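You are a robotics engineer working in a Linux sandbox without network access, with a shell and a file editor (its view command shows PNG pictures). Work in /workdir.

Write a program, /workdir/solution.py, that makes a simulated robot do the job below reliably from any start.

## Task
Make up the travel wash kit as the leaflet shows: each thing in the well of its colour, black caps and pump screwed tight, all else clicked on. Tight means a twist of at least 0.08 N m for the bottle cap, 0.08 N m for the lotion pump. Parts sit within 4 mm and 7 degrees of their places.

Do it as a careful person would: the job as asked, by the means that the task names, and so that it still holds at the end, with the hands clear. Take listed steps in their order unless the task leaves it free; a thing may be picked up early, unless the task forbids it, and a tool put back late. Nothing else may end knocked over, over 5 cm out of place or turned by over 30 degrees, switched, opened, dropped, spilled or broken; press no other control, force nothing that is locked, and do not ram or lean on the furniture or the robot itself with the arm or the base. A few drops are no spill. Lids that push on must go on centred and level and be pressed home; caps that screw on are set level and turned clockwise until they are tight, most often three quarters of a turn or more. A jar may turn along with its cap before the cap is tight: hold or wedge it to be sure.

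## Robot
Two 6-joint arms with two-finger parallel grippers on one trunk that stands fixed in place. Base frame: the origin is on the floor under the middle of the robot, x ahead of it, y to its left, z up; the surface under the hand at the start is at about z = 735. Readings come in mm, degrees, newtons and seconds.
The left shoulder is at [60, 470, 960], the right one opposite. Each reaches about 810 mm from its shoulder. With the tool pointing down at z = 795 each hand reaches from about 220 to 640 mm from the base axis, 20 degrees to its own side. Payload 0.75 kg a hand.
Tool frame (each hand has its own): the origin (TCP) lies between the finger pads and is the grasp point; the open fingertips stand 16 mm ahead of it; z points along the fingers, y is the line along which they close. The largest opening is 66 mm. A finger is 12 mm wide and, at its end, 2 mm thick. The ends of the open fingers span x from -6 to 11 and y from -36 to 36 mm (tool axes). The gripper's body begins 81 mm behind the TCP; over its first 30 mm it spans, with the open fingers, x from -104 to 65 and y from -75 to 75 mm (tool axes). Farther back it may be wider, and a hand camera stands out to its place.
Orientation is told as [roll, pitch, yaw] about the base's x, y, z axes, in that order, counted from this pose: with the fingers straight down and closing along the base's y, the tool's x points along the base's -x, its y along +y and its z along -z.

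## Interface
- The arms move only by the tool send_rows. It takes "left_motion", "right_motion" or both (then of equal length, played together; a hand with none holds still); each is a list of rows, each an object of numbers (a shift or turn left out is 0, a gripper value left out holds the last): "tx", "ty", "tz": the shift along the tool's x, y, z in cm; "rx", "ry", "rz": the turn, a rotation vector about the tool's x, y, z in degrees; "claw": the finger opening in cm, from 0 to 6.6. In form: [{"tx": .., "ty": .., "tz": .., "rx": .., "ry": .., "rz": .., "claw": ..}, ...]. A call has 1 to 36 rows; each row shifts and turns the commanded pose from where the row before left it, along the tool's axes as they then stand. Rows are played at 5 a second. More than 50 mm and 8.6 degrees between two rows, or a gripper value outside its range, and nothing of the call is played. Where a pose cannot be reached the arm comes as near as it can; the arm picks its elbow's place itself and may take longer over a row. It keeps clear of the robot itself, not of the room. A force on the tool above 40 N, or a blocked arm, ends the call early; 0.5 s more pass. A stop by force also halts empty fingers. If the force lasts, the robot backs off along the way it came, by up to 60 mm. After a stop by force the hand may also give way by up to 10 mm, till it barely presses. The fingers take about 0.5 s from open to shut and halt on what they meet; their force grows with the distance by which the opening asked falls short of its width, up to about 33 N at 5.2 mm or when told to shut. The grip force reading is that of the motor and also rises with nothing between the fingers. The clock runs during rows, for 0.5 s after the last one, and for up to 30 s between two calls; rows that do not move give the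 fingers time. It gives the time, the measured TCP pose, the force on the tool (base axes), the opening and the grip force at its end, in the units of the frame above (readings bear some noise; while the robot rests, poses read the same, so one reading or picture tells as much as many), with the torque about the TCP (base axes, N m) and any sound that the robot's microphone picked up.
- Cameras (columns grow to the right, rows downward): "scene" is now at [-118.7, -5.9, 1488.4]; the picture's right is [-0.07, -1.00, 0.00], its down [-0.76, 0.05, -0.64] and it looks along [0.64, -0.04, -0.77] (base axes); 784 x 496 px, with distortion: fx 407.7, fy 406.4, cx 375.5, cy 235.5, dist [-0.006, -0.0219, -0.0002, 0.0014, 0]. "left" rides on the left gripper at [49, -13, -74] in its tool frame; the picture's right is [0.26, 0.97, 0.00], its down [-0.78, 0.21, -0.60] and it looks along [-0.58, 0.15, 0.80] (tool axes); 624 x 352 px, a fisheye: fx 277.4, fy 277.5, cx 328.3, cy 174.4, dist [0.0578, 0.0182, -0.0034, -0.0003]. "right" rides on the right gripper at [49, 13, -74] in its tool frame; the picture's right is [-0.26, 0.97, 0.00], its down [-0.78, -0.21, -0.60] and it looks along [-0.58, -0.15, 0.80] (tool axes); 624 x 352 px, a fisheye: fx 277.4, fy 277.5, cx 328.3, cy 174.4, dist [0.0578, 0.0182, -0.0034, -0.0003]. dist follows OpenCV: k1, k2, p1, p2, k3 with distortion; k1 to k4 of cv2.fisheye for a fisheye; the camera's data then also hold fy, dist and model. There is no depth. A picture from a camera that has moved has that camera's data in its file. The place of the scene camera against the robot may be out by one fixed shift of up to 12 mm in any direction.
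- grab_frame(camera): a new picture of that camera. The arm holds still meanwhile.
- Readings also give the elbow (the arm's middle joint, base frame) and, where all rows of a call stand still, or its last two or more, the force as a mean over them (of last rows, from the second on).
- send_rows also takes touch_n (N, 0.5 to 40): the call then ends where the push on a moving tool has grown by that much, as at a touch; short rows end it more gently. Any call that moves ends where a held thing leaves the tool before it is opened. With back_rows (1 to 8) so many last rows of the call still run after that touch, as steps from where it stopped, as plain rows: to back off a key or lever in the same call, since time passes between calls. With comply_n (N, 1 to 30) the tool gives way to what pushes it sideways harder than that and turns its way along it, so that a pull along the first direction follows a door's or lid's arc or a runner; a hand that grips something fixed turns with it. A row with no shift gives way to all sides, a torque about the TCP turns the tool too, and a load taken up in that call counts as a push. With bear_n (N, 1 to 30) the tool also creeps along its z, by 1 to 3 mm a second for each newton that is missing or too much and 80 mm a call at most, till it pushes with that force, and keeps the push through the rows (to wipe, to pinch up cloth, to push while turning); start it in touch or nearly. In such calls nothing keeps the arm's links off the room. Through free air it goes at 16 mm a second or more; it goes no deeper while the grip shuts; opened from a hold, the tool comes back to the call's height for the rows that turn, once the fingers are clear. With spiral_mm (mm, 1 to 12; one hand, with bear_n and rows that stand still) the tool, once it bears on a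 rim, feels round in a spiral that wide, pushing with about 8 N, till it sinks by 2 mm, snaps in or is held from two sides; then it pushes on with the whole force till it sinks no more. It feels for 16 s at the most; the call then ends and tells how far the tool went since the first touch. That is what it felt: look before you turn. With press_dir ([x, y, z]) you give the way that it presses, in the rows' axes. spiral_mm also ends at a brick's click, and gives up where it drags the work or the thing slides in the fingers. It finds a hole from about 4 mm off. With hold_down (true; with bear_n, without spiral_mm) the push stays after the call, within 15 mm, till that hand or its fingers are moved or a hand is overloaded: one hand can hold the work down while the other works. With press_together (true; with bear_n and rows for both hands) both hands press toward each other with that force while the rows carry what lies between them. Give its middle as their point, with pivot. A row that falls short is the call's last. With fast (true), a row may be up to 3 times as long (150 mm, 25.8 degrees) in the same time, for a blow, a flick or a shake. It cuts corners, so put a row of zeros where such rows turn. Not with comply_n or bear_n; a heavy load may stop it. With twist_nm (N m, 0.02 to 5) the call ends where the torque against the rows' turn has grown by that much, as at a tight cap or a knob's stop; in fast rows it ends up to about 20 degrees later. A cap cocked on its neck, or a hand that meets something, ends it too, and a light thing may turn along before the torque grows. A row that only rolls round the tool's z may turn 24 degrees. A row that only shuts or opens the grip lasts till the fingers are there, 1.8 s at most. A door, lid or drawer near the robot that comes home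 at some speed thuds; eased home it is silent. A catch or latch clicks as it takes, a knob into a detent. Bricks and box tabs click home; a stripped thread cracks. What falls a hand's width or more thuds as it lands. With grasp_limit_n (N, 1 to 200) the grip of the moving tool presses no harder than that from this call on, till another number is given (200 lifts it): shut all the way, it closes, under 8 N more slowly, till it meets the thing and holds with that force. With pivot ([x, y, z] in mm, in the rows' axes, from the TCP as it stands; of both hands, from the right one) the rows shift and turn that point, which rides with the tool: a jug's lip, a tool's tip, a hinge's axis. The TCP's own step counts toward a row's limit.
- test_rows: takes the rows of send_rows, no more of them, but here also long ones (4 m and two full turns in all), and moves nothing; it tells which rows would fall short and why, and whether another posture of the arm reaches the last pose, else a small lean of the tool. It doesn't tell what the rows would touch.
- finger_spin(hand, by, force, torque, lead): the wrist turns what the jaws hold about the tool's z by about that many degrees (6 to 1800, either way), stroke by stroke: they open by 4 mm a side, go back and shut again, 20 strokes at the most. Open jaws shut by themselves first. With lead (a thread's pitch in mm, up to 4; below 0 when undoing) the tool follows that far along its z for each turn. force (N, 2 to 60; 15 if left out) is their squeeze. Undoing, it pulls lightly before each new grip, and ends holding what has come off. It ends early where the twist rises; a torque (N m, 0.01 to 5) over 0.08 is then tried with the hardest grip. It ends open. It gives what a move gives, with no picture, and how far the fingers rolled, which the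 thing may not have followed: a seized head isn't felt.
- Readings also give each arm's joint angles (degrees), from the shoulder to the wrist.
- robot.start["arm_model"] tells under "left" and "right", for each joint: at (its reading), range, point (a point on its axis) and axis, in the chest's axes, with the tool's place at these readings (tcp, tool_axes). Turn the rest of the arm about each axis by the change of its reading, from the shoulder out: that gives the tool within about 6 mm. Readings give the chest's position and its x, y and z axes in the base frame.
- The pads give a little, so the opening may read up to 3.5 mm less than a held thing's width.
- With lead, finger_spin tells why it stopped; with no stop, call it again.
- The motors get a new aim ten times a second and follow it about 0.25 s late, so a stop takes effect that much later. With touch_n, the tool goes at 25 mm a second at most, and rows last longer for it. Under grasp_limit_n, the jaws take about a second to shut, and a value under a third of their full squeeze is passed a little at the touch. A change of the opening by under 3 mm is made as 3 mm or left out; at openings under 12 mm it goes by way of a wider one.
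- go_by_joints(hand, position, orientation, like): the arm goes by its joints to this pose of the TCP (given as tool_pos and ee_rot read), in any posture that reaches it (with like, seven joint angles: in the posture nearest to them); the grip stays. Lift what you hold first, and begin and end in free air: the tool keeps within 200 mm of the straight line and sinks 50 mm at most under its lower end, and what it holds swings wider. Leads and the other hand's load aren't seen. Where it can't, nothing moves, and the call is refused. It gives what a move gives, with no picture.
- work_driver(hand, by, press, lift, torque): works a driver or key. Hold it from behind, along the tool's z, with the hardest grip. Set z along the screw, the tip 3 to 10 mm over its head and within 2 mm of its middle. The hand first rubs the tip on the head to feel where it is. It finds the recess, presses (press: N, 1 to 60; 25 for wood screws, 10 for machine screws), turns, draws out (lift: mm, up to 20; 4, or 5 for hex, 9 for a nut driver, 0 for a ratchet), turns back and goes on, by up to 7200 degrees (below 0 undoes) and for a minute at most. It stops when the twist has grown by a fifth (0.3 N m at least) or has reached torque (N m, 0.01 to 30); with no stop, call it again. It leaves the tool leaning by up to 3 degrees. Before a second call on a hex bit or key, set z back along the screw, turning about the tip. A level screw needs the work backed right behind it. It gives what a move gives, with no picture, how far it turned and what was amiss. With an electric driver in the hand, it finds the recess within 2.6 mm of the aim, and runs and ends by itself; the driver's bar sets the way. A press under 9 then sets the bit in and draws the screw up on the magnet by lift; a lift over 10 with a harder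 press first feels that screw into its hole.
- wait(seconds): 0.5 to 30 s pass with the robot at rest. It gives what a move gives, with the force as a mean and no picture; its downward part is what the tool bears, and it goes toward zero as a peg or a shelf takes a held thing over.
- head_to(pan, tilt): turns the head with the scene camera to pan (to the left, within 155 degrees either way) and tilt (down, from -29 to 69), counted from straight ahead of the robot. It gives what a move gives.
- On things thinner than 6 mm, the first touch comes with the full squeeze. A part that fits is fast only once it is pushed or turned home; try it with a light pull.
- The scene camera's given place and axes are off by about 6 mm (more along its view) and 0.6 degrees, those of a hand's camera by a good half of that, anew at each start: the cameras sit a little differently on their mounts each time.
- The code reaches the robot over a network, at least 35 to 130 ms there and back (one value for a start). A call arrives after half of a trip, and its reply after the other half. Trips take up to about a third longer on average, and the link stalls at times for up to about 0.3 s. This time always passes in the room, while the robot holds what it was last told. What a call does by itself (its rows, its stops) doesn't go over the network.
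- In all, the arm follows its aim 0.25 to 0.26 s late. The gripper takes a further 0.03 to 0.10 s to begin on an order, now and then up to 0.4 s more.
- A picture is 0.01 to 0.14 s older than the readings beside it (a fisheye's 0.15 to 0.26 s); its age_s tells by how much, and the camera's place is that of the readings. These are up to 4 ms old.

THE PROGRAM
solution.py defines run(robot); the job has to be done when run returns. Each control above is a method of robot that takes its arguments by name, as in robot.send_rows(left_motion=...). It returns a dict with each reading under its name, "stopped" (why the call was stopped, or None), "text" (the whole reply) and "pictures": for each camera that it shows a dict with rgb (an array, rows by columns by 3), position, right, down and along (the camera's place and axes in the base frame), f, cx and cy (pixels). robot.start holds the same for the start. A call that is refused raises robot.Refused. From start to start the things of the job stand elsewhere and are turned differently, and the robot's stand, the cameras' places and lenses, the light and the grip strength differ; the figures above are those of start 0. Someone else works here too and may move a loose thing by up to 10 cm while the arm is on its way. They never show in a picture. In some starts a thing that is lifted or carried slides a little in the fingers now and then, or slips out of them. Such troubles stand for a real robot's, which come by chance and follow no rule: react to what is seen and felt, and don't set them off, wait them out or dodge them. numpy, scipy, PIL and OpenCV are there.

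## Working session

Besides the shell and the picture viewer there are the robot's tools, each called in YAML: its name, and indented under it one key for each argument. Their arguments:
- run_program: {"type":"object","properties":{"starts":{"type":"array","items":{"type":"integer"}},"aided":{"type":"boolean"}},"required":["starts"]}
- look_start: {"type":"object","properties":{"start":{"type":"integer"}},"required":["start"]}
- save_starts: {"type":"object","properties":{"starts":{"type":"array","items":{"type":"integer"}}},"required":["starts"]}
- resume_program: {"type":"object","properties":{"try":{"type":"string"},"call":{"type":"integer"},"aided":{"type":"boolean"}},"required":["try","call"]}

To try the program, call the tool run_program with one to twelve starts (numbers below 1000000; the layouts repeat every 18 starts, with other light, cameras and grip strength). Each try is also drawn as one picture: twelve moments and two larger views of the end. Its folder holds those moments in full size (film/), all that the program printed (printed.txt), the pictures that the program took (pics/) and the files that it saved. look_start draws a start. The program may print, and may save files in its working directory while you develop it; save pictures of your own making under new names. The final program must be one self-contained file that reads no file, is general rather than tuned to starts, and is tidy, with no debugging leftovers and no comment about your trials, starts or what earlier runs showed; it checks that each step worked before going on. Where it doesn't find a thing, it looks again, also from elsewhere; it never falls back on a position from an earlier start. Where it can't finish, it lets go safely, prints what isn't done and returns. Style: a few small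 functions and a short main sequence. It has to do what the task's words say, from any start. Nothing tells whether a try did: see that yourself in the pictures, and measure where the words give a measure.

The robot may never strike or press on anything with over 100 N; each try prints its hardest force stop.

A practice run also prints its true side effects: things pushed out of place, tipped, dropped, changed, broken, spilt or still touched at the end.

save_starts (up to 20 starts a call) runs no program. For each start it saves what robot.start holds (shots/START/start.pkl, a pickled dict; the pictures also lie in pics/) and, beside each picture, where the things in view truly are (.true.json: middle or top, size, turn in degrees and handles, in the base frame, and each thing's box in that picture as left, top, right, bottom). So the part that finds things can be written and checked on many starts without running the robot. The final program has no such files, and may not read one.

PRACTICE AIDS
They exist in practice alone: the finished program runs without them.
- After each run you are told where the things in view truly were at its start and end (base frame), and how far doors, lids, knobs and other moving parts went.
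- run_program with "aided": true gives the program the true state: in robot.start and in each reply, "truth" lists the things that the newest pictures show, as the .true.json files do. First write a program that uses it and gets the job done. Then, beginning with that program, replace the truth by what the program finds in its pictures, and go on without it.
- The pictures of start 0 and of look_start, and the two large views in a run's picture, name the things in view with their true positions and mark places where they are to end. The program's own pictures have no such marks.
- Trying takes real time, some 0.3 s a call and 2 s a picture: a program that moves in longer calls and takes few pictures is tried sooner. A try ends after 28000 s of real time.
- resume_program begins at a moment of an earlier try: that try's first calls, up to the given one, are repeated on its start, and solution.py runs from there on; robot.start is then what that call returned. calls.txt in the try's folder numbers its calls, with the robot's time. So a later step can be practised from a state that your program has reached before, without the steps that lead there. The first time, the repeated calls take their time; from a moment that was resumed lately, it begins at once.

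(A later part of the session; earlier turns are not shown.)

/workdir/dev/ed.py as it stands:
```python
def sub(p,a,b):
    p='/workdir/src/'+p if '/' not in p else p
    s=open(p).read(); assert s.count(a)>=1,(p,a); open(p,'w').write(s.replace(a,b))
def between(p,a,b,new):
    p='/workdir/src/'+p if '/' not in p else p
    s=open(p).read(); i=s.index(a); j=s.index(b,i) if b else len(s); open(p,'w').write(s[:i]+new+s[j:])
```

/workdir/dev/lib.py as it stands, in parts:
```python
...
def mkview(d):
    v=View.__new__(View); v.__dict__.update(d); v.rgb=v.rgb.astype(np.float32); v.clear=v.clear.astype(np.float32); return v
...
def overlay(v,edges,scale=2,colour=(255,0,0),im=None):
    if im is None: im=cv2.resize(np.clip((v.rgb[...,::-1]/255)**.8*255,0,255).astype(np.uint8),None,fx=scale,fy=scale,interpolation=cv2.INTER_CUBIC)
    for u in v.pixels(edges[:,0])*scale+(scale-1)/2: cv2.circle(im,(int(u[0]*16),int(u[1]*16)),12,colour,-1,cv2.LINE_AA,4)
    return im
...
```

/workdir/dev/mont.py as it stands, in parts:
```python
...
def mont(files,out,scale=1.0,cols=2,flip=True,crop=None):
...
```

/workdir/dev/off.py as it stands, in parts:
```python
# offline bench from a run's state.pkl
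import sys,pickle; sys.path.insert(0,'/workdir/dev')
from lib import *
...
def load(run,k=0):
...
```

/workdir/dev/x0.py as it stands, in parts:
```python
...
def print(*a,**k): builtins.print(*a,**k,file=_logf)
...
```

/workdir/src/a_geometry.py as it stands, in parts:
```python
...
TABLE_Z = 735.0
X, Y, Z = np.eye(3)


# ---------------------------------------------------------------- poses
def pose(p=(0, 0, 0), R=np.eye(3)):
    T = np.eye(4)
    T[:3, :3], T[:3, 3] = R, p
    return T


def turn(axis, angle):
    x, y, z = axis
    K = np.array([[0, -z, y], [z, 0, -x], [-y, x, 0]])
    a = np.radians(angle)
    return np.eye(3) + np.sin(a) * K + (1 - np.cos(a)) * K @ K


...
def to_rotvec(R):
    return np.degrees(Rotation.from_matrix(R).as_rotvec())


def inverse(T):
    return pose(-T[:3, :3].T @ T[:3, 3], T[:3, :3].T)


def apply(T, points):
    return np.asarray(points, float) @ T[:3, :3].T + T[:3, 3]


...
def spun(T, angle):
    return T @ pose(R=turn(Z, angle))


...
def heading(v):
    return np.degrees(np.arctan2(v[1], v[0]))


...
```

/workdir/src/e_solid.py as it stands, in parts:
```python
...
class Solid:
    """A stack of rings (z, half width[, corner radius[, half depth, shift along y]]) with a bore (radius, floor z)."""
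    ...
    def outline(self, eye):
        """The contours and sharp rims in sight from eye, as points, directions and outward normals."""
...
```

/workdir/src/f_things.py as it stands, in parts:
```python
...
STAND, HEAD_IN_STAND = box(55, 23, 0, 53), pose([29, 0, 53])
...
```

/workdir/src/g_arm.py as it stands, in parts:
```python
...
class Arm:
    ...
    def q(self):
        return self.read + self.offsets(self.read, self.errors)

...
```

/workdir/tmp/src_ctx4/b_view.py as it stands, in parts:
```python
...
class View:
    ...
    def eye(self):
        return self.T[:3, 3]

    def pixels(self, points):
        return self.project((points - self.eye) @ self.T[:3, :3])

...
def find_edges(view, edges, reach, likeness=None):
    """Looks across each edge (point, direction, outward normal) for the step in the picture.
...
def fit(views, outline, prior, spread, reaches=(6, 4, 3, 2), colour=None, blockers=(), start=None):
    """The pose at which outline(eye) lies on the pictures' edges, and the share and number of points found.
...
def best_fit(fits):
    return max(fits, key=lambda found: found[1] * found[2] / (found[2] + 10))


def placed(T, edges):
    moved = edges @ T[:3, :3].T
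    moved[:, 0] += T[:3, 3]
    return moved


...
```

View /workdir/tmp/m.png

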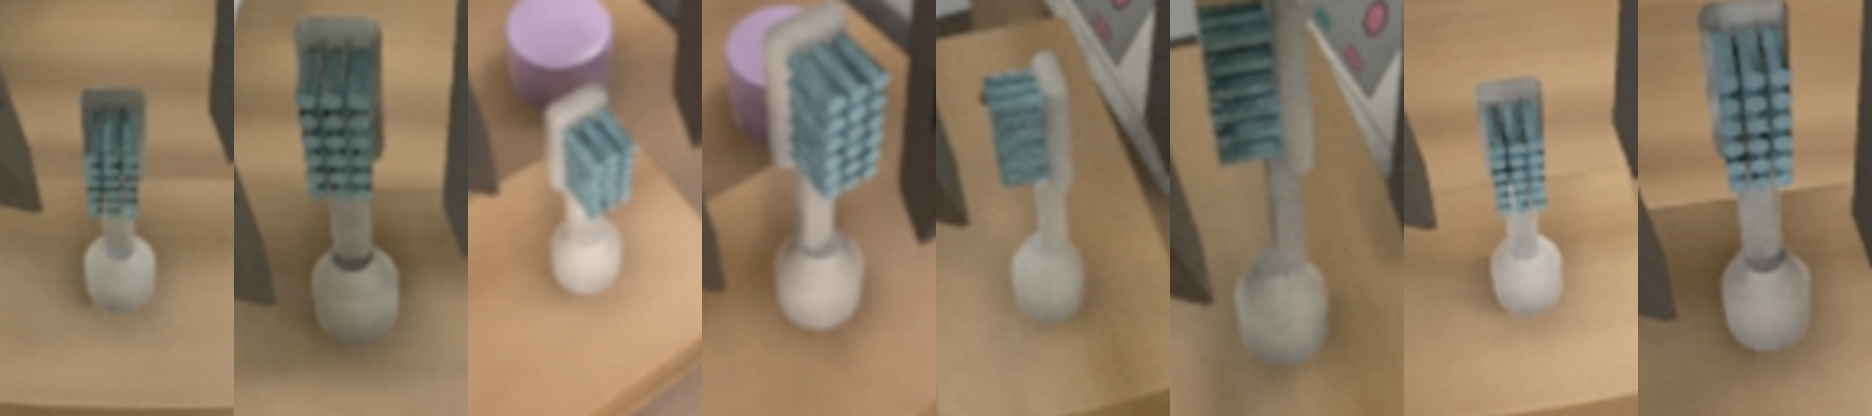

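```bash
cd /workdir && python3 - <<'E'
import sys; sys.path.insert(0,'/workdir/dev')
from ed import *
sub('a_geometry.py','''def inverse(T):
    return pose(-T[:3, :3].T @ T[:3, 3], T[:3, :3].T)


''','')
sub('a_geometry.py','X, Y, Z = np.eye(3)\n','X, Y, Z = np.eye(3)\ninverse = np.linalg.inv\n')
E
cat > dev/h2.py <<'E'
import sys,pickle; sys.path.insert(0,'/workdir/dev')
from off import *
SETS={S:([mkview(v) for v in vs][:3],T,St) for S,(vs,T,St) in pickle.load(open('/workdir/tmp/head.pkl','rb')).items()}
names='r z1 z2 r2 rn z3 hw hd s z4 z5 hb bd z6'.split()
p=dict(r=6.8,z1=8,z2=15,r2=3.4,rn=2.6,z3=34,hw=4.5,hd=1.9,s=0.8,z4=36,z5=54,hb=4,bd=7.5,z6=57)
def solid(p):
    g=lambda k:p[k]; back=p['s']+p['hd']; dep=(back+p['bd'])/2
    plate=(p['hw'],1,p['hd'],p['s']); br=(p['hb'],1,dep,back-dep)
    return Solid((0,p['r']-.7),(.7,p['r']),(p['z1'],p['r']),(p['z2'],p['r2']),(p['z2'],p['rn']),(p['z3'],p['rn']),(p['z3'],*plate),(p['z4'],*plate),(p['z4'],*br),(p['z5'],*br),(p['z5'],*plate),(p['z6']-1,*plate),(p['z6'],p['hw']-1,.8,p['hd']-.5,p['s']))
poses={}
for S,(vs,T,St) in SETS.items():
    f=best_fit(fit(vs,STAND.outline,spun(St,a),(5,5,5,0,0,5),(14,10,8,6,4,3,2)) for a in (-4,0,4)); print(S,'stand',f[0][:3,3],heading(f[0][:3,0]),f[1:])
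    poses[S]=pose(T[:3,3],turn(Z,heading(T[:3,0])))
def score(p,refit=False,show=False):
    sh=solid(p); tot=0
    for S,(vs,_,_) in SETS.items():
        T,share,n=fit(vs,sh.outline,poses[S],(3,3,3,1.5,1.5,4),(5,3,2) if refit else (2,))
        if refit: poses[S]=T
        if show: print(S,T[:3,3],to_rotvec(T[:3,:3]),round(share,2),n,round(fit.grow,2))
        e=[]
        for v in vs:
            E=placed(T,sh.outline(apply(inverse(T),v.eye))); uv,nr,seen,found=find_edges(v,E,2)
            e.append((np.exp(-.5*(np.sum((v.pixels(E[:,0])-uv)*nr,1)/.6)**2)*found)[seen])
        tot+=np.concatenate(e).mean()
    return tot/4
score(p,True,True)
for step in (1,.5,.3):
    best=score(p,True)
    for k in names:
        d=step*(1 if k[0]=='z' else .5)
        for sg in (1,-1):
            while (s:=score(q:=p|{k:p[k]+sg*d}))>best+1e-3 and q['z4']>=q['z3'] and q['z5']<=q['z6']-1: best,p=s,q
    print(step,round(best,3),{k:round(v,1) for k,v in p.items()},flush=True)
score(p,True,True); sh=solid(p); pics=[]
for S,(vs,_,_) in SETS.items():
    T=poses[S]
    for v in vs[1:3]:
        im=overlay(v,placed(T,sh.outline(apply(inverse(T),v.eye))),scale=4); c=(v.pixels(apply(T,28*Z))*4).astype(int)
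        pics.append(cv2.copyMakeBorder(im,340,340,180,180,0)[c[1]:c[1]+680,c[0]:c[0]+360][::-1,::-1])
mont(pics,'/workdir/tmp/m.png',.65,8,flip=False)
E
timeout 550 python3 dev/h2.py
```

```text
36 stand [ 484.48 -292.87  732.95] -89.5362432059219 (np.float64(0.8475783475783476), np.int64(595))
38 stand [ 434.01 -334.97  732.86] -93.44220766767596 (np.float64(0.4606946983546618), np.int64(252))
40 stand [ 548.93 -207.42  736.48] -96.97912218276484 (np.float64(0.6385737439222042), np.int64(394))
42 stand [ 541.2  -226.89  732.95] -88.37627123560928 (np.float64(0.8536585365853658), np.int64(630))
36 [ 490.66 -322.75  784.87] [  1.68  -0.51 -90.5 ] 0.54 353 -0.44
38 [ 433.24 -365.69  786.22] [ -1.7    1.05 -89.48] 0.59 403 -0.35
40 [ 548.44 -232.88  784.42] [  1.24   1.21 -89.9 ] 0.52 364 -0.22
42 [ 547.53 -257.4   786.6 ] [  1.76  -2.2  -88.9 ] 0.6 392 -0.47
1 0.466 {'r': 6.8, 'z1': 9, 'z2': 15, 'r2': 2.4, 'rn': 2.6, 'z3': 36, 'hw': 4.5, 'hd': 1.4, 's': 0.8, 'z4': 37, 'z5': 56, 'hb': 4, 'bd': 7.5, 'z6': 57}
0.5 0.487 {'r': 6.5, 'z1': 9.5, 'z2': 15, 'r2': 2.4, 'rn': 2.6, 'z3': 36, 'hw': 4.5, 'hd': 1.4, 's': 0.8, 'z4': 37, 'z5': 55.5, 'hb': 3.8, 'bd': 7.2, 'z6': 57}
0.3 0.495 {'r': 6.5, 'z1': 9.5, 'z2': 15, 'r2': 2.5, 'rn': 2.6, 'z3': 36, 'hw': 4.5, 'hd': 1.4, 's': 0.8, 'z4': 37, 'z5': 54.9, 'hb': 3.6, 'bd': 7.2, 'z6': 57}
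36 [ 489.67 -322.92  786.42] [  2.24  -1.24 -90.81] 0.73 581 0.21
38 [ 433.17 -365.73  785.51] [ -2.25   1.8  -95.61] 0.69 560 -0.01
40 [ 547.5  -234.14  783.8 ] [ -0.22   2.19 -90.31] 0.53 443 0.16
42 [ 547.17 -257.35  786.95] [  1.93  -2.04 -88.88] 0.72 604 0.28
```

View /workdir/tmp/m.png

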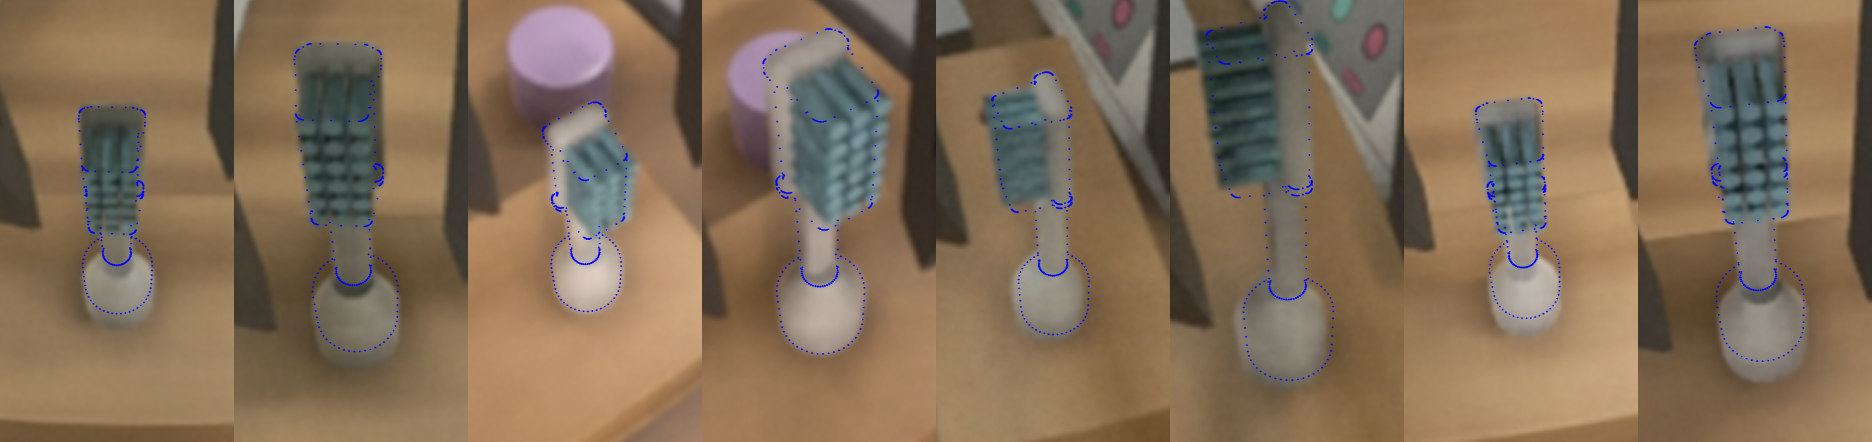

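```bash
cd /workdir && python3 - <<'E'
s=open('dev/h2.py').read()
s=s.replace("names='r z1 z2 r2 rn z3 hw hd s z4 z5 hb bd z6'.split()","names='dz dy r z1 z2 r2 rn sn z3 hw hd s z4 z5 hb bd z6'.split()")
s=s.replace("p=dict(r=6.8,z1=8,z2=15,r2=3.4,rn=2.6,z3=34,hw=4.5,hd=1.9,s=0.8,z4=36,z5=54,hb=4,bd=7.5,z6=57)","p=dict(dz=0,dy=1.,sn=0,r=7,z1=8,z2=15,r2=3.,rn=2.5,z3=37,hw=4.5,hd=1.7,s=0.8,z4=38,z5=56,hb=3.7,bd=7.5,z6=58)")
s=s.replace("g=lambda k:p[k]; back","p=p|{k:p[k]+p['dz'] for k in ('z3','z4','z5','z6')}|{'s':p['s']+p['dy'],'bd':p['bd']-p['dy']}; nk=(p['rn'],p['rn'],p['rn'],p['sn']+p['dy']); back")
s=s.replace("(p['z2'],p['rn']),(p['z3'],p['rn'])","(p['z2'],*nk),(p['z3'],*nk)")
s=s.replace("(5,3,2) if refit else (2,))","(8,5,3,2) if refit else (4,3))").replace("find_edges(v,E,2)","find_edges(v,E,4)").replace("/.6)**2)","/SIG)**2)").replace("(3,3,3,1.5,1.5,4)","(3,3,3,3,3,4)")
s=s.replace("for step in (1,.5,.3):","for step,SIG in ((1.5,2),(1,1.5),(.6,1),(.4,.7)):").replace("score(p,True,True)\nfor","SIG=2; score(p,True,True)\nfor")
s=s.replace("(1 if k[0]=='z' else .5)","(1 if 'z' in k else .5)")
open('dev/h2.py','w').write(s)
E
timeout 550 python3 dev/h2.py | tail -12
```

```text
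36 [ 488.05 -323.09  783.13] [ -3.05   3.08 -95.49] 0.49 338 -0.11
38 [ 433.35 -365.88  786.41] [ -0.58  -0.71 -89.44] 0.62 439 -0.26
40 [ 546.64 -233.7   783.05] [ -0.9    2.12 -97.89] 0.52 391 0.01
42 [ 545.41 -257.35  783.4 ] [ -1.69   1.92 -85.1 ] 0.62 434 -0.26
1.5 0.817 {'dz': -1.5, 'dy': 1.0, 'sn': 0, 'r': 7, 'z1': 6.5, 'z2': 16.5, 'r2': 3.8, 'rn': 2.5, 'z3': 37, 'hw': 4.5, 'hd': 1.7, 's': 0.8, 'z4': 39.5, 'z5': 56, 'hb': 3.7, 'bd': 7.5, 'z6': 58}
1 0.782 {'dz': -1.5, 'dy': 1.0, 'sn': 0, 'r': 7, 'z1': 6.5, 'z2': 15.5, 'r2': 3.8, 'rn': 2.5, 'z3': 38, 'hw': 4.5, 'hd': 1.7, 's': 1.3, 'z4': 39.5, 'z5': 56, 'hb': 3.7, 'bd': 7.5, 'z6': 58}
0.6 0.678 {'dz': -1.5, 'dy': 1.0, 'sn': 0, 'r': 7, 'z1': 6.5, 'z2': 15.5, 'r2': 3.8, 'rn': 2.5, 'z3': 38, 'hw': 4.5, 'hd': 1.7, 's': 1.3, 'z4': 39.5, 'z5': 56.6, 'hb': 3.4, 'bd': 7.5, 'z6': 58}
0.4 0.579 {'dz': -1.5, 'dy': 1.2, 'sn': 0.2, 'r': 7, 'z1': 6.5, 'z2': 15.5, 'r2': 3.8, 'rn': 2.7, 'z3': 38, 'hw': 4.5, 'hd': 1.9, 's': 1.3, 'z4': 39.5, 'z5': 56.6, 'hb': 3.4, 'bd': 7.3, 'z6': 58}
36 [ 487.03 -323.19  786.76] [  1.43  -0.95 -90.95] 0.74 519 -0.04
38 [ 433.36 -365.8   786.49] [ -0.21  -1.09 -89.02] 0.64 464 -0.32
40 [ 546.55 -235.07  785.03] [  1.47   1.15 -97.87] 0.74 562 0.01
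42 [ 543.96 -257.36  787.45] [  1.11  -1.3  -88.93] 0.76 553 0.06
```

View /workdir/tmp/m.png

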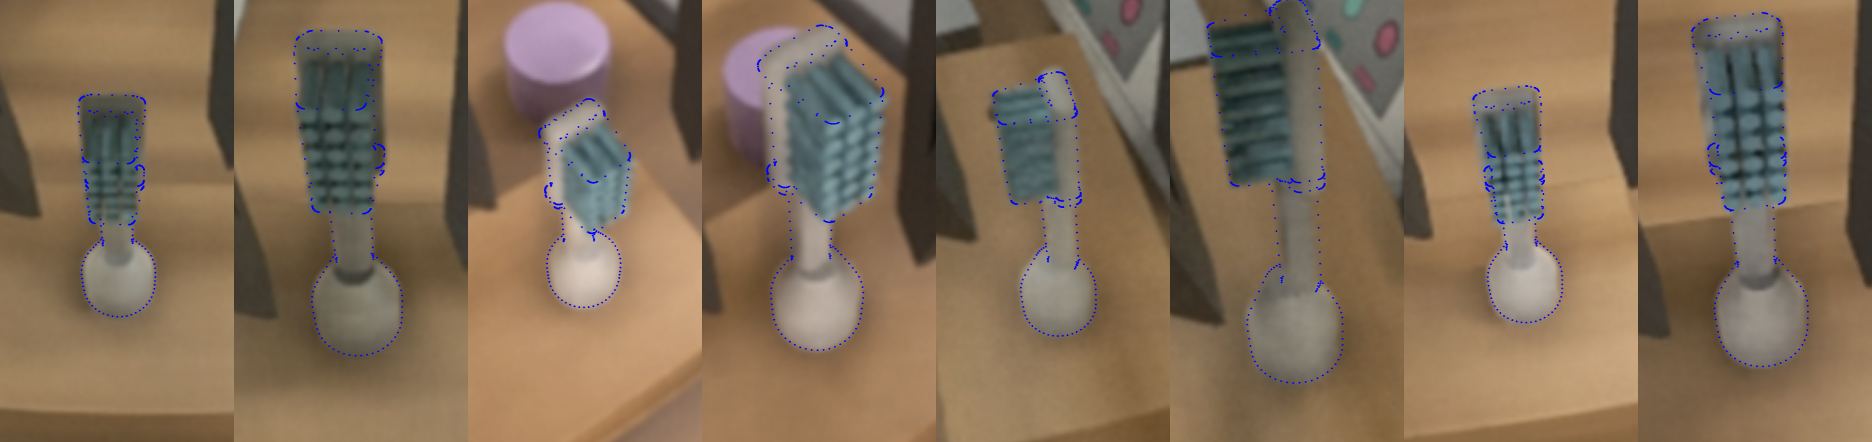

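```bash
cd /workdir && wc -l src/* && ls
```

```text
  151 src/a_geometry.py
  209 src/b_view.py
   70 src/c_caddy.py
   35 src/d_hand.py
   81 src/e_solid.py
   73 src/f_things.py
  143 src/f_tsearch.py
  153 src/g_arm.py
   91 src/h_room.py
   62 src/i_calib.py
  127 src/j_plan.py
  152 src/k_bench.py
  220 src/l_skills.py
  112 src/m_main.py
 1679 total
dev
pics
runs
shots
solution.py
src
start0
tmp
```

```bash
cd /workdir && cat src/a_geometry.py src/b_view.py src/c_caddy.py src/d_hand.py
```

```text
"""Makes up the travel wash kit in the order of its leaflet.

Lengths are in mm, angles in degrees, forces in N; poses are 4 x 4 matrices in the base frame.
"""
import collections
import contextlib
import copy
import functools
import itertools
from dataclasses import dataclass, replace

import cv2
import numpy as np
from scipy.optimize import least_squares
from scipy.spatial.transform import Rotation

TABLE_Z = 735.0
X, Y, Z = np.eye(3)
inverse = np.linalg.inv


# ---------------------------------------------------------------- poses

def pose(p=(0, 0, 0), R=np.eye(3)):
    T = np.eye(4)
    T[:3, :3], T[:3, 3] = R, p
    return T


def turn(axis, angle):
    x, y, z = axis
    K = np.array([[0, -z, y], [z, 0, -x], [-y, x, 0]])
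    a = np.radians(angle)
    return np.eye(3) + np.sin(a) * K + (1 - np.cos(a)) * K @ K


def from_rotvec(v):
    angle = np.linalg.norm(v)
    return turn(v / angle, angle) if angle > 1e-9 else np.eye(3)


def to_rotvec(R):
    return np.degrees(Rotation.from_matrix(R).as_rotvec())


def apply(T, points):
    return np.asarray(points, float) @ T[:3, :3].T + T[:3, 3]


def shifted(T, by):
    return pose(by) @ T


def spun(T, angle):
    return T @ pose(R=turn(Z, angle))


def backed(T, by):
    return T @ pose(-by * Z)


def nudged(T, step):
    """T shifted by step[:3] and turned about its own origin by step[3:], both in its own axes."""
    return T @ pose(step[:3], from_rotvec(np.asarray(step[3:6], float)))


def between(A, B, share):
    R = A[:3, :3] @ from_rotvec(to_rotvec(A[:3, :3].T @ B[:3, :3]) * share)
    return pose(A[:3, 3] + share * (B[:3, 3] - A[:3, 3]), R)


def unit(v):
    return v / (np.linalg.norm(v, axis=-1, keepdims=True) + 1e-12)


def heading(v):
    return np.degrees(np.arctan2(v[1], v[0]))


def tilt(T):
    return np.degrees(np.arccos(np.clip(T[2, 2], -1, 1)))


def gap(A, B):
    return np.linalg.norm(A[:3, 3] - B[:3, 3])


# ---------------------------------------------------------------- arm kinematics

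SHOULDER = {"left": np.array([60.0, 470, 960]), "right": np.array([60.0, -470, 960])}
UPPER_ARM, FOREARM, HAND, ELBOW_SET = 305.85, 300.05, 199.65, 11.24
JOINT_LOW = np.array([-170, -100, 26, -168, -100, -170])
JOINT_HIGH = np.array([170, 66, 174, 168, 120, 170])
DOWN = np.diag([-1.0, 1, -1])


def hand_axes(yaw, lean=0.0):
    """Tool axes with the fingers leaning from straight down toward the heading yaw."""
    return turn(Z, yaw) @ turn(Y, -lean) @ DOWN


def chain(side, q):
    """The tool's pose, and a point on and the direction of each joint's axis."""
    waist = turn(Z, q[0])
    elbow = SHOULDER[side] + waist @ turn(Y, q[1] + ELBOW_SET)[:, 2] * UPPER_ARM
    forearm = waist @ turn(Y, q[1] + q[2]) @ turn(Z, q[3])
    wrist = elbow + forearm[:, 2] * FOREARM
    R = forearm @ turn(Y, q[4]) @ turn(Z, q[5])
    points = np.array([SHOULDER[side], SHOULDER[side], elbow, wrist, wrist, wrist])
    axes = np.array([Z, waist[:, 1], waist[:, 1], forearm[:, 2], forearm[:, 1], R[:, 2]])
    return pose(wrist + R[:, 2] * HAND, R), points, axes


def forward(side, q):
    return chain(side, q)[0]


def backward(side, T, near=np.zeros(6)):
    """Joint angles for tool poses, with the forearm's roll nearest to that in near; NaN where out of reach."""
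    wrist = T[..., :3, 3] - T[..., :3, 2] * HAND - SHOULDER[side]
    d = np.linalg.norm(wrist, axis=-1)
    d = np.where((60 < d) & (d < UPPER_ARM + FOREARM), d, np.nan)
    waist, slope = np.arctan2(wrist[..., 1], wrist[..., 0]), np.arccos(wrist[..., 2] / d)
    upper = slope - np.arccos((UPPER_ARM ** 2 + d * d - FOREARM ** 2) / (2 * UPPER_ARM * d)) - np.radians(ELBOW_SET)
    fore = slope + np.arccos((FOREARM ** 2 + d * d - UPPER_ARM ** 2) / (2 * FOREARM * d))
    (cw, cf), (sw, sf) = np.cos([waist, fore]), np.sin([waist, fore])
    forearm = np.stack([cw * cf, sw * cf, -sf, -sw, cw, 0 * d, cw * sf, sw * sf, cf], -1).reshape(*d.shape, 3, 3)
    M = np.moveaxis(forearm @ T[..., :3, :3], (-2, -1), (0, 1))
    rolls = [abs(np.degrees(np.arctan2(s * M[1, 2], s * M[0, 2])) - near[..., 3]) for s in (1, -1)]
    s = np.where(rolls[0] <= rolls[1], 1, -1)
    return np.degrees(np.stack([waist, upper, fore - upper, np.arctan2(s * M[1, 2], s * M[0, 2]),
                                s * np.arccos(np.clip(M[2, 2], -1, 1)), np.arctan2(s * M[2, 1], -s * M[2, 0])], -1))


def within_reach(q):
    return ((q > JOINT_LOW) & (q < JOINT_HIGH)).all(-1)


def joint_torques(side, q, force, at):
    """Torques (N m) that make the arm push with this force at this point."""
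    _, points, axes = chain(side, q)
    return np.cross(axes, at - points) @ force / 1000


def weight_torques(side, q):
    """Torques (N m) of a kilogram in the middle of each link."""
    T, points, _ = chain(side, q)
    middles = (points[1:4] + [points[2], points[3], T[:3, 3]]) / 2
    return sum(joint_torques(side, q, -9.81 * Z, m) * (np.arange(6) < n) for m, n in zip(middles, (2, 3, 6)))


# ---------------------------------------------------------------- pictures

HUES = [  # toward red and toward yellow-green, against the caddy's grey
    ("wood", 0.29, 0.19), ("beige", 0.16, 0.2), ("grey", 0.02, 0.02), ("green", -0.15, 0.33), ("orange", 0.58, 0.3),
    ("purple", 0.04, -0.32), ("purple", 0.03, -0.18), ("yellow", 0.48, 0.46), ("blue", -0.33, -0.28),
    ("teal", -0.5, 0.05), ("teal", -0.25, 0.02), ("pink", 0.41, -0.08)]


def picture_pose(picture):
    axes = np.column_stack([picture["right"], picture["down"], picture["along"]])
    return pose(picture["position"], Rotation.from_matrix(axes).as_matrix())


class View:
    """A picture with its lens and the pose T of its camera."""

    def __init__(self, picture, grey=(1, 1, 1)):
        self.rgb = cv2.GaussianBlur(np.asarray(picture["rgb"], np.float32), (0, 0), 0.6)
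        self.size = np.array(self.rgb.shape[1::-1])
        self.T = picture_pose(picture)
        self.focal = np.array([picture["f"], picture["fy"]])
        self.centre = np.array([picture["cx"], picture["cy"]])
        self.dist = np.array(picture["dist"], float)
        self.fisheye = picture["model"] == "fisheye"
        self.clear = np.ones(self.rgb.shape[:2], np.float32)
        self.grey = grey

    @property
    def eye(self):
        return self.T[:3, 3]

    def pixels(self, points):
        return self.project((points - self.eye) @ self.T[:3, :3])

    def project(self, local):
        k = self.dist
        if self.fisheye:
            r = np.hypot(local[..., 0], local[..., 1]) + 1e-9
            a = np.arctan2(r, local[..., 2])
            s = np.minimum(a * a, 2.5)
            xy = local[..., :2] * (a * (1 + s * (k[0] + s * (k[1] + s * (k[2] + s * k[3])))) / r)[..., None]
        else:
            depth = np.maximum(local[..., 2], 1.0)
            x, y = local[..., 0] / depth, local[..., 1] / depth
            s = np.minimum(x * x + y * y, 2.0)
            grow = 1 + s * (k[0] + s * (k[1] + s * k[4]))
            xy = np.stack([x * grow + 2 * k[2] * x * y + k[3] * (s + 2 * x * x),
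                           y * grow + 2 * k[3] * x * y + k[2] * (s + 2 * y * y)], -1)
        return xy * self.focal + self.centre

    def sees(self, points):
        return sample(self.clear, self.pixels(points)) > 0.99

    def likeness(self):
        """For each colour, a map of how much the pixels look like it."""
        rgb = (np.minimum(self.rgb / self.grey, 250 / np.max(self.grey)) * np.mean(self.grey) + 6).astype(np.float32)
        r, g, b = cv2.split(rgb / rgb.max(2, keepdims=True))
        near = collections.defaultdict(float)
        for name, u, v in HUES:
            near[name] += np.exp(-((r - (g + b) / 2 - u) ** 2 + (0.866 * (g - b) - v) ** 2) / 0.015)
        maps = {name: value / (sum(near.values()) + 1e-4) for name, value in near.items()}
        light, ratio = rgb.mean(2), 1.0  # the ratio is the brightness against that of the wood near by
        for _ in range(2):
            wood = (maps["wood"] + maps["beige"]) * self.clear * (ratio > 0.5) + 1e-6
            ratio = light * spread_out(wood) / spread_out(wood * light)
        black = np.maximum(maps["grey"] * ramp(ratio, 0.9, 0.65), ramp(ratio, 0.5, 0.38))
        return maps | {"black": black, "white": maps["grey"] * ramp(ratio, 1.0, 1.3),
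                       "pale": (maps["grey"] + maps["teal"] + maps["blue"]) * ramp(ratio, 0.55, 0.8),
                       "bare": (maps["wood"] + maps["beige"]) * (1 - black)}

    def paint(self, image, points, value):
        """Fills the convex hull of the points in an image."""
        uv = np.clip(self.pixels(points), -2000, 2000).astype(np.int32)
        cv2.fillConvexPoly(image, cv2.convexHull(uv), value)


def ramp(values, none, full):
    return np.clip((values - none) / (full - none), 0, 1)


def spread_out(image):
    return cv2.GaussianBlur(image, (0, 0), 9) + 0.1 * cv2.GaussianBlur(image, (0, 0), 30)


def sample(image, uv):
    """Interpolated values at pixel positions of any shape; 0 outside the image."""
    flat = uv.reshape(-1, 2).astype(np.float32)
    padded = np.vstack([flat, np.zeros((512 - len(flat) % 512, 2), np.float32)]).reshape(-1, 512, 2)
    values = cv2.remap(image, padded, None, cv2.INTER_LINEAR).reshape(-1, *image.shape[2:])
    return values[:len(flat)].reshape(uv.shape[:-1] + image.shape[2:])


# ---------------------------------------------------------------- fitting a model's edges to a picture

def find_edges(view, edges, reach, likeness=None):
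    """Looks across each edge (point, direction, outward normal) for the step in the picture.

    Returns where it lies, the normal in the picture, whether the place is in sight and whether a step
    was found. With likeness, a map of the model's colour, only steps with that colour inside count.
    """
    points, along, outward = edges[:, 0], edges[:, 1], edges[:, 2]
    uv = view.pixels(points)
    tangent = unit(view.pixels(points + 0.2 * along) - uv)
    normal = tangent[:, ::-1] * [1, -1]
    normal *= np.where(np.sum(normal * (view.pixels(points + 0.2 * outward) - uv), 1) < 0, -1, 1)[:, None]
    offsets = np.arange(-reach - 2, reach + 2.01, 0.5)
    across = uv[:, None] + offsets[:, None] * normal[:, None]
    profile = sum(sample(view.rgb, across + k * tangent[:, None]) for k in (-1, 0, 1)) / 3
    step = np.linalg.norm(profile[:, 4:] - profile[:, :-4], axis=2)
    across, offsets = across[:, 2:-2], offsets[2:-2]
    peak = np.zeros(step.shape, bool)
    peak[:, 1:-1] = (step[:, 1:-1] >= step[:, 2:]) & (step[:, 1:-1] >= step[:, :-2]) & (step[:, 1:-1] > 5)
    score = peak * np.sqrt(step) * np.exp(-0.5 * (offsets / reach) ** 2) * (sample(view.clear, across) > 0.99)
    if likeness is not None:
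        inside, outside = (sample(likeness, across + k * normal[:, None]) for k in (-2, 2))
        score *= (inside > 0.15) * (inside + np.maximum(inside - outside, 0))
    best = np.clip(score.argmax(1), 1, len(offsets) - 2)
    a, b, c = (step[np.arange(len(best)), best + k] for k in (-1, 0, 1))
    offset = offsets[best] + np.clip(0.25 * (a - c) / np.minimum(a - 2 * b + c, -1e-6), -0.5, 0.5)
    in_sight = sample(view.clear, uv) > 0.99
    return uv + offset[:, None] * normal, normal, in_sight, in_sight & (score.max(1) > 0)


def unblocked(view, points, blockers):
    """Which of the points no other thing hides."""
    rays = points[:, None] + unit(view.eye - points)[:, None] * np.arange(1, 100, 4)[:, None]
    free = np.ones(len(points), bool)
    for thing in blockers:
        if len(points) and thing.distance(rays[::9, ::3]).min() < 25:
            free &= thing.distance(rays).min(1) > 1.5
    return free


def robust_fit(errors, spread, scale, start):
    """The parameters that bring errors(parameters) to zero, in spite of outliers, with a prior spread."""
    free = np.flatnonzero(spread)
    x = np.array(start, float)
    for k in range(8):
        r = errors(x)
        if k % 4 == 0:
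            J = np.column_stack([(errors(x + 0.01 * np.eye(len(x))[i]) - r) / 0.01 for i in free])
        weight = 1 / (1 + (r / scale) ** 2) / max(scale, 0.7) ** 2
        prior = np.asarray(spread, float)[free] ** -2
        x[free] -= np.linalg.solve(J.T @ (J * weight[:, None]) + np.diag(prior), J.T @ (r * weight) + prior * x[free])
    return x


def fit(views, outline, prior, spread, reaches=(6, 4, 3, 2), colour=None, blockers=(), start=None):
    """The pose at which outline(eye) lies on the pictures' edges, and the share and number of points found.

    spread tells how far the pose may be from prior along and about its own axes; 0 holds it. Edges may
    seem to lie a little farther out than they do, and earlier pictures a little off the last one.
    """
    step = np.eye(4) if start is None else inverse(prior) @ start
    x = np.r_[step[:3, 3], to_rotvec(step[:3, :3]), np.zeros(1 + 2 * len(views))]
    spread = np.r_[spread, 0.5, [0.4] * (2 * len(views) - 2), 0, 0]
    x, share, count = x * (spread > 0), 0.0, 0
    for reach in reaches:
        T, matches, in_sight = nudged(prior, x), [], 0
        for k, view in enumerate(views):
            edges = outline(apply(inverse(T), view.eye))
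            edges = edges[unblocked(view, apply(T, edges[:, 0]), blockers)]
            if len(edges):
                likeness = view.likeness[colour] if colour else None
                uv, normal, seen, found = find_edges(view, placed(T, edges), reach, likeness)
                matches.append((view, edges[found, 0], uv[found], normal[found], 7 + 2 * k))
                in_sight += seen.sum()
        if sum(len(m[1]) for m in matches) < 8:
            return prior, 0.0, 0

        def errors(x):
            T = nudged(prior, x)
            return np.concatenate([np.sum((view.pixels(apply(T, points)) + x[k:k + 2] - uv) * normal, 1) + x[6]
                                   for view, points, uv, normal, k in matches])

        x = robust_fit(errors, spread, reach / 5, x)
        count = np.sum(np.abs(errors(x)) < 1.0)
        share = count / in_sight
    fit.grow = x[6]  #DBG
    return nudged(prior, x), share, count


def best_fit(fits):
    return max(fits, key=lambda found: found[1] * found[2] / (found[2] + 10))


def placed(T, edges):
    moved = edges @ T[:3, :3].T
    moved[:, 0] += T[:3, 3]
    return moved


def line_edges(a, b, outward, step=4.0):
    n = max(2, round(np.linalg.norm(b - a) / step) + 1)
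    return np.array([[a + s * (b - a), unit(b - a), outward] for s in np.linspace(0, 1, n)])


def rectangle_edges(centre, half, corner, axes=(X, Y)):
    sides = [(s * half[i] * axes[i] + centre, (half[1 - i] - corner) * axes[1 - i], s * axes[i])
             for i in (0, 1) for s in (1, -1)]
    return np.vstack([line_edges(middle - run, middle + run, out) for middle, run, out in sides])


def circle_edges(centre, radius, n=24):
    out = np.array([turn(Z, 360 * k / n)[:, 0] for k in range(n)])
    return np.stack([centre + radius * out, np.cross(Z, out), out], 1)


# ---------------------------------------------------------------- the caddy
# Its frame lies in the middle of its top: x to the right, y away from the robot.

CADDY_HALF, CADDY_HEIGHT = np.array([115.0, 65.0]), 32.0
WELLS = {  # colour: x, y, half width, y of its colour bar, the bar's colour against the caddy's grey
    "green": (-66, 34, 17.55, 6.25, (0.45, 0.9, 0.45)), "orange": (0, 34, 17.55, 6.25, (1.4, 0.8, 0.4)),
    "purple": (66, 34, 17.55, 6.25, (0.8, 0.5, 1.0)), "yellow": (-80, -29, 19.5, -56.7, (1.4, 1.15, 0.45)),
    "blue": (-24, -29, 19.5, -56.7, (0.35, 0.5, 1.0)), "teal": (32, -29, 10.4, -56.7, (0.3, 0.9, 0.85)),
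    "pink": (82, -29, 10.4, -56.7, (1.4, 0.7, 0.85))}


def caddy_edges():
    edges = [rectangle_edges(0 * X, CADDY_HALF, 3)]
    for x, y, half, bar_y, _ in WELLS.values():
        middle = np.array([x, y, 0.0])
        edges.append(rectangle_edges(middle, (half, half), 5) if y > 0 else circle_edges(middle, half))
        edges.append(rectangle_edges(np.array([x, bar_y, 0.0]), (11.9, 3.4), 2.5))
    return np.vstack(edges)


CADDY_EDGES = caddy_edges()


def plane_grid(half, step):
    x, y = np.meshgrid(np.arange(-half[0], half[0] + 0.1, step), np.arange(-half[1], half[1] + 0.1, step))
    return np.stack([x, y, 0 * x], -1)


def caddy_picture(grid):
    x, y = grid[..., 0], grid[..., 1]
    picture = np.ones(grid.shape, np.float32)
    for wx, wy, half, bar_y, colour in WELLS.values():
        picture[(np.maximum(abs(x - wx), abs(y - wy)) if wy > 0 else np.hypot(x - wx, y - wy)) < half] = 0.45
        picture[(abs(x - wx) < 12) & (abs(y - bar_y) < 3.5)] = colour
    return picture


def details(picture):
    """What is left of a picture without its brightness, its colour cast and its broad shadows."""
    log = np.log(picture + 0.15 * np.median(picture) + 1e-3).astype(np.float32)
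    fine = cv2.GaussianBlur(log, (0, 0), 1.0) - cv2.GaussianBlur(log, (0, 0), 5.0)
    return np.clip(2 * fine - fine.mean(2, keepdims=True), -0.4, 0.4)


def search_caddy(view, around, margin, yaws, scales):
    """The caddy's rough pose, from matching its top against the picture seen from above."""
    model = details(caddy_picture(plane_grid(CADDY_HALF, 2.0)))
    grid = plane_grid(CADDY_HALF + margin, 2.0)
    best = (-1.0, around)
    for yaw, scale in itertools.product(yaws, scales):
        T = pose(view.eye + (around[:3, 3] - view.eye) * scale, around[:3, :3] @ turn(Z, yaw))
        uv = view.pixels(apply(T, grid))
        seen = cv2.erode(sample(view.clear, uv), np.ones((5, 5)))[..., None]
        match = cv2.matchTemplate(details(sample(view.rgb, uv)) * seen, model, cv2.TM_CCORR)
        _, score, _, (column, row) = cv2.minMaxLoc(match)
        if score > best[0]:
            best = (score, T @ pose(np.r_[2.0 * np.array([column, row]) - margin, 0]))
    return best[1]


def fit_caddy(view, guess, spread=(8, 8, 8, 5, 5, 5), reaches=(6, 4, 3, 2), blockers=()):
    return fit([view], lambda eye: CADDY_EDGES, guess, spread, reaches, blockers=blockers)




def caddy_grey(view, caddy):
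    """The colour that the camera gives to the caddy's grey top."""
    points = apply(caddy, plane_grid(CADDY_HALF - 5, 4.0))
    return np.median(sample(view.rgb, view.pixels(points))[view.sees(points)], 0)
# ---------------------------------------------------------------- the fingers
# Given for the finger on the tool's +y side, with y counted from its gripping face.

FINGERTIP = np.array([4.0, 0, 12])  # the point of the tool's frame at which things are held
FINGER_PIECES = [
    [(-1, 0, 17.3), (8.9, 0, 17.3), (8.9, 1.6, 17.3), (-1, 1.6, 17.3), (-19.2, 5, -35), (14.5, 5, -35),
     (19.8, 24, -35), (-12, 24, -35)],
    [(-19.2, 5, -35), (-25, 7, -54), (-22, 8, -60), (-12, 30, -60), (15, 5, -33), (20, 25, -34), (20, 8, -80),
     (20, 34, -80), (-5, 8, -80)],
    [(x, y, z) for x, z in ((14, -33), (21, -37), (25, -44), (25.5, -51), (22.5, -58), (14, -60)) for y in (5.5, 32)]]


def finger_points(points, width, side):
    return (np.array(points, float) + [0, width / 2, 0]) * [1, side, 1]


def finger_edges(width):
    lines = [((-2.0, 0.19, 14), (-19.13, 4.95, -35), -X), ((9.5, 2.86, 14), (16.56, 17.59, -20.3), X),
             ((1.5, 0, 17.15), (6.5, 0, 17.25), Z)]
    return np.vstack([line_edges(*finger_points([a, b], width, side), out, 2.5)
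                      for a, b, out in lines for side in (1, -1)])


def hide_fingers(view, tool, width):
    """Marks what the fingers and the rim of the fisheye hide."""
    hidden = np.zeros(view.rgb.shape[:2], np.uint8)
    for piece, side in itertools.product(FINGER_PIECES, (1, -1)):
        corners = apply(tool, finger_points(piece, width, side))
        view.paint(hidden, np.linspace(corners[:, None], corners[None], 5).reshape(-1, 3), 1)
    rows, columns = np.indices(hidden.shape)
    hidden[np.hypot(columns - view.centre[0], rows - view.centre[1]) > 1.09 * view.focal[0]] = 1
    hidden[[0, -1]] = hidden[:, [0, -1]] = 1
    view.clear = 1 - cv2.dilate(hidden, np.ones((5, 5))).astype(np.float32)
```

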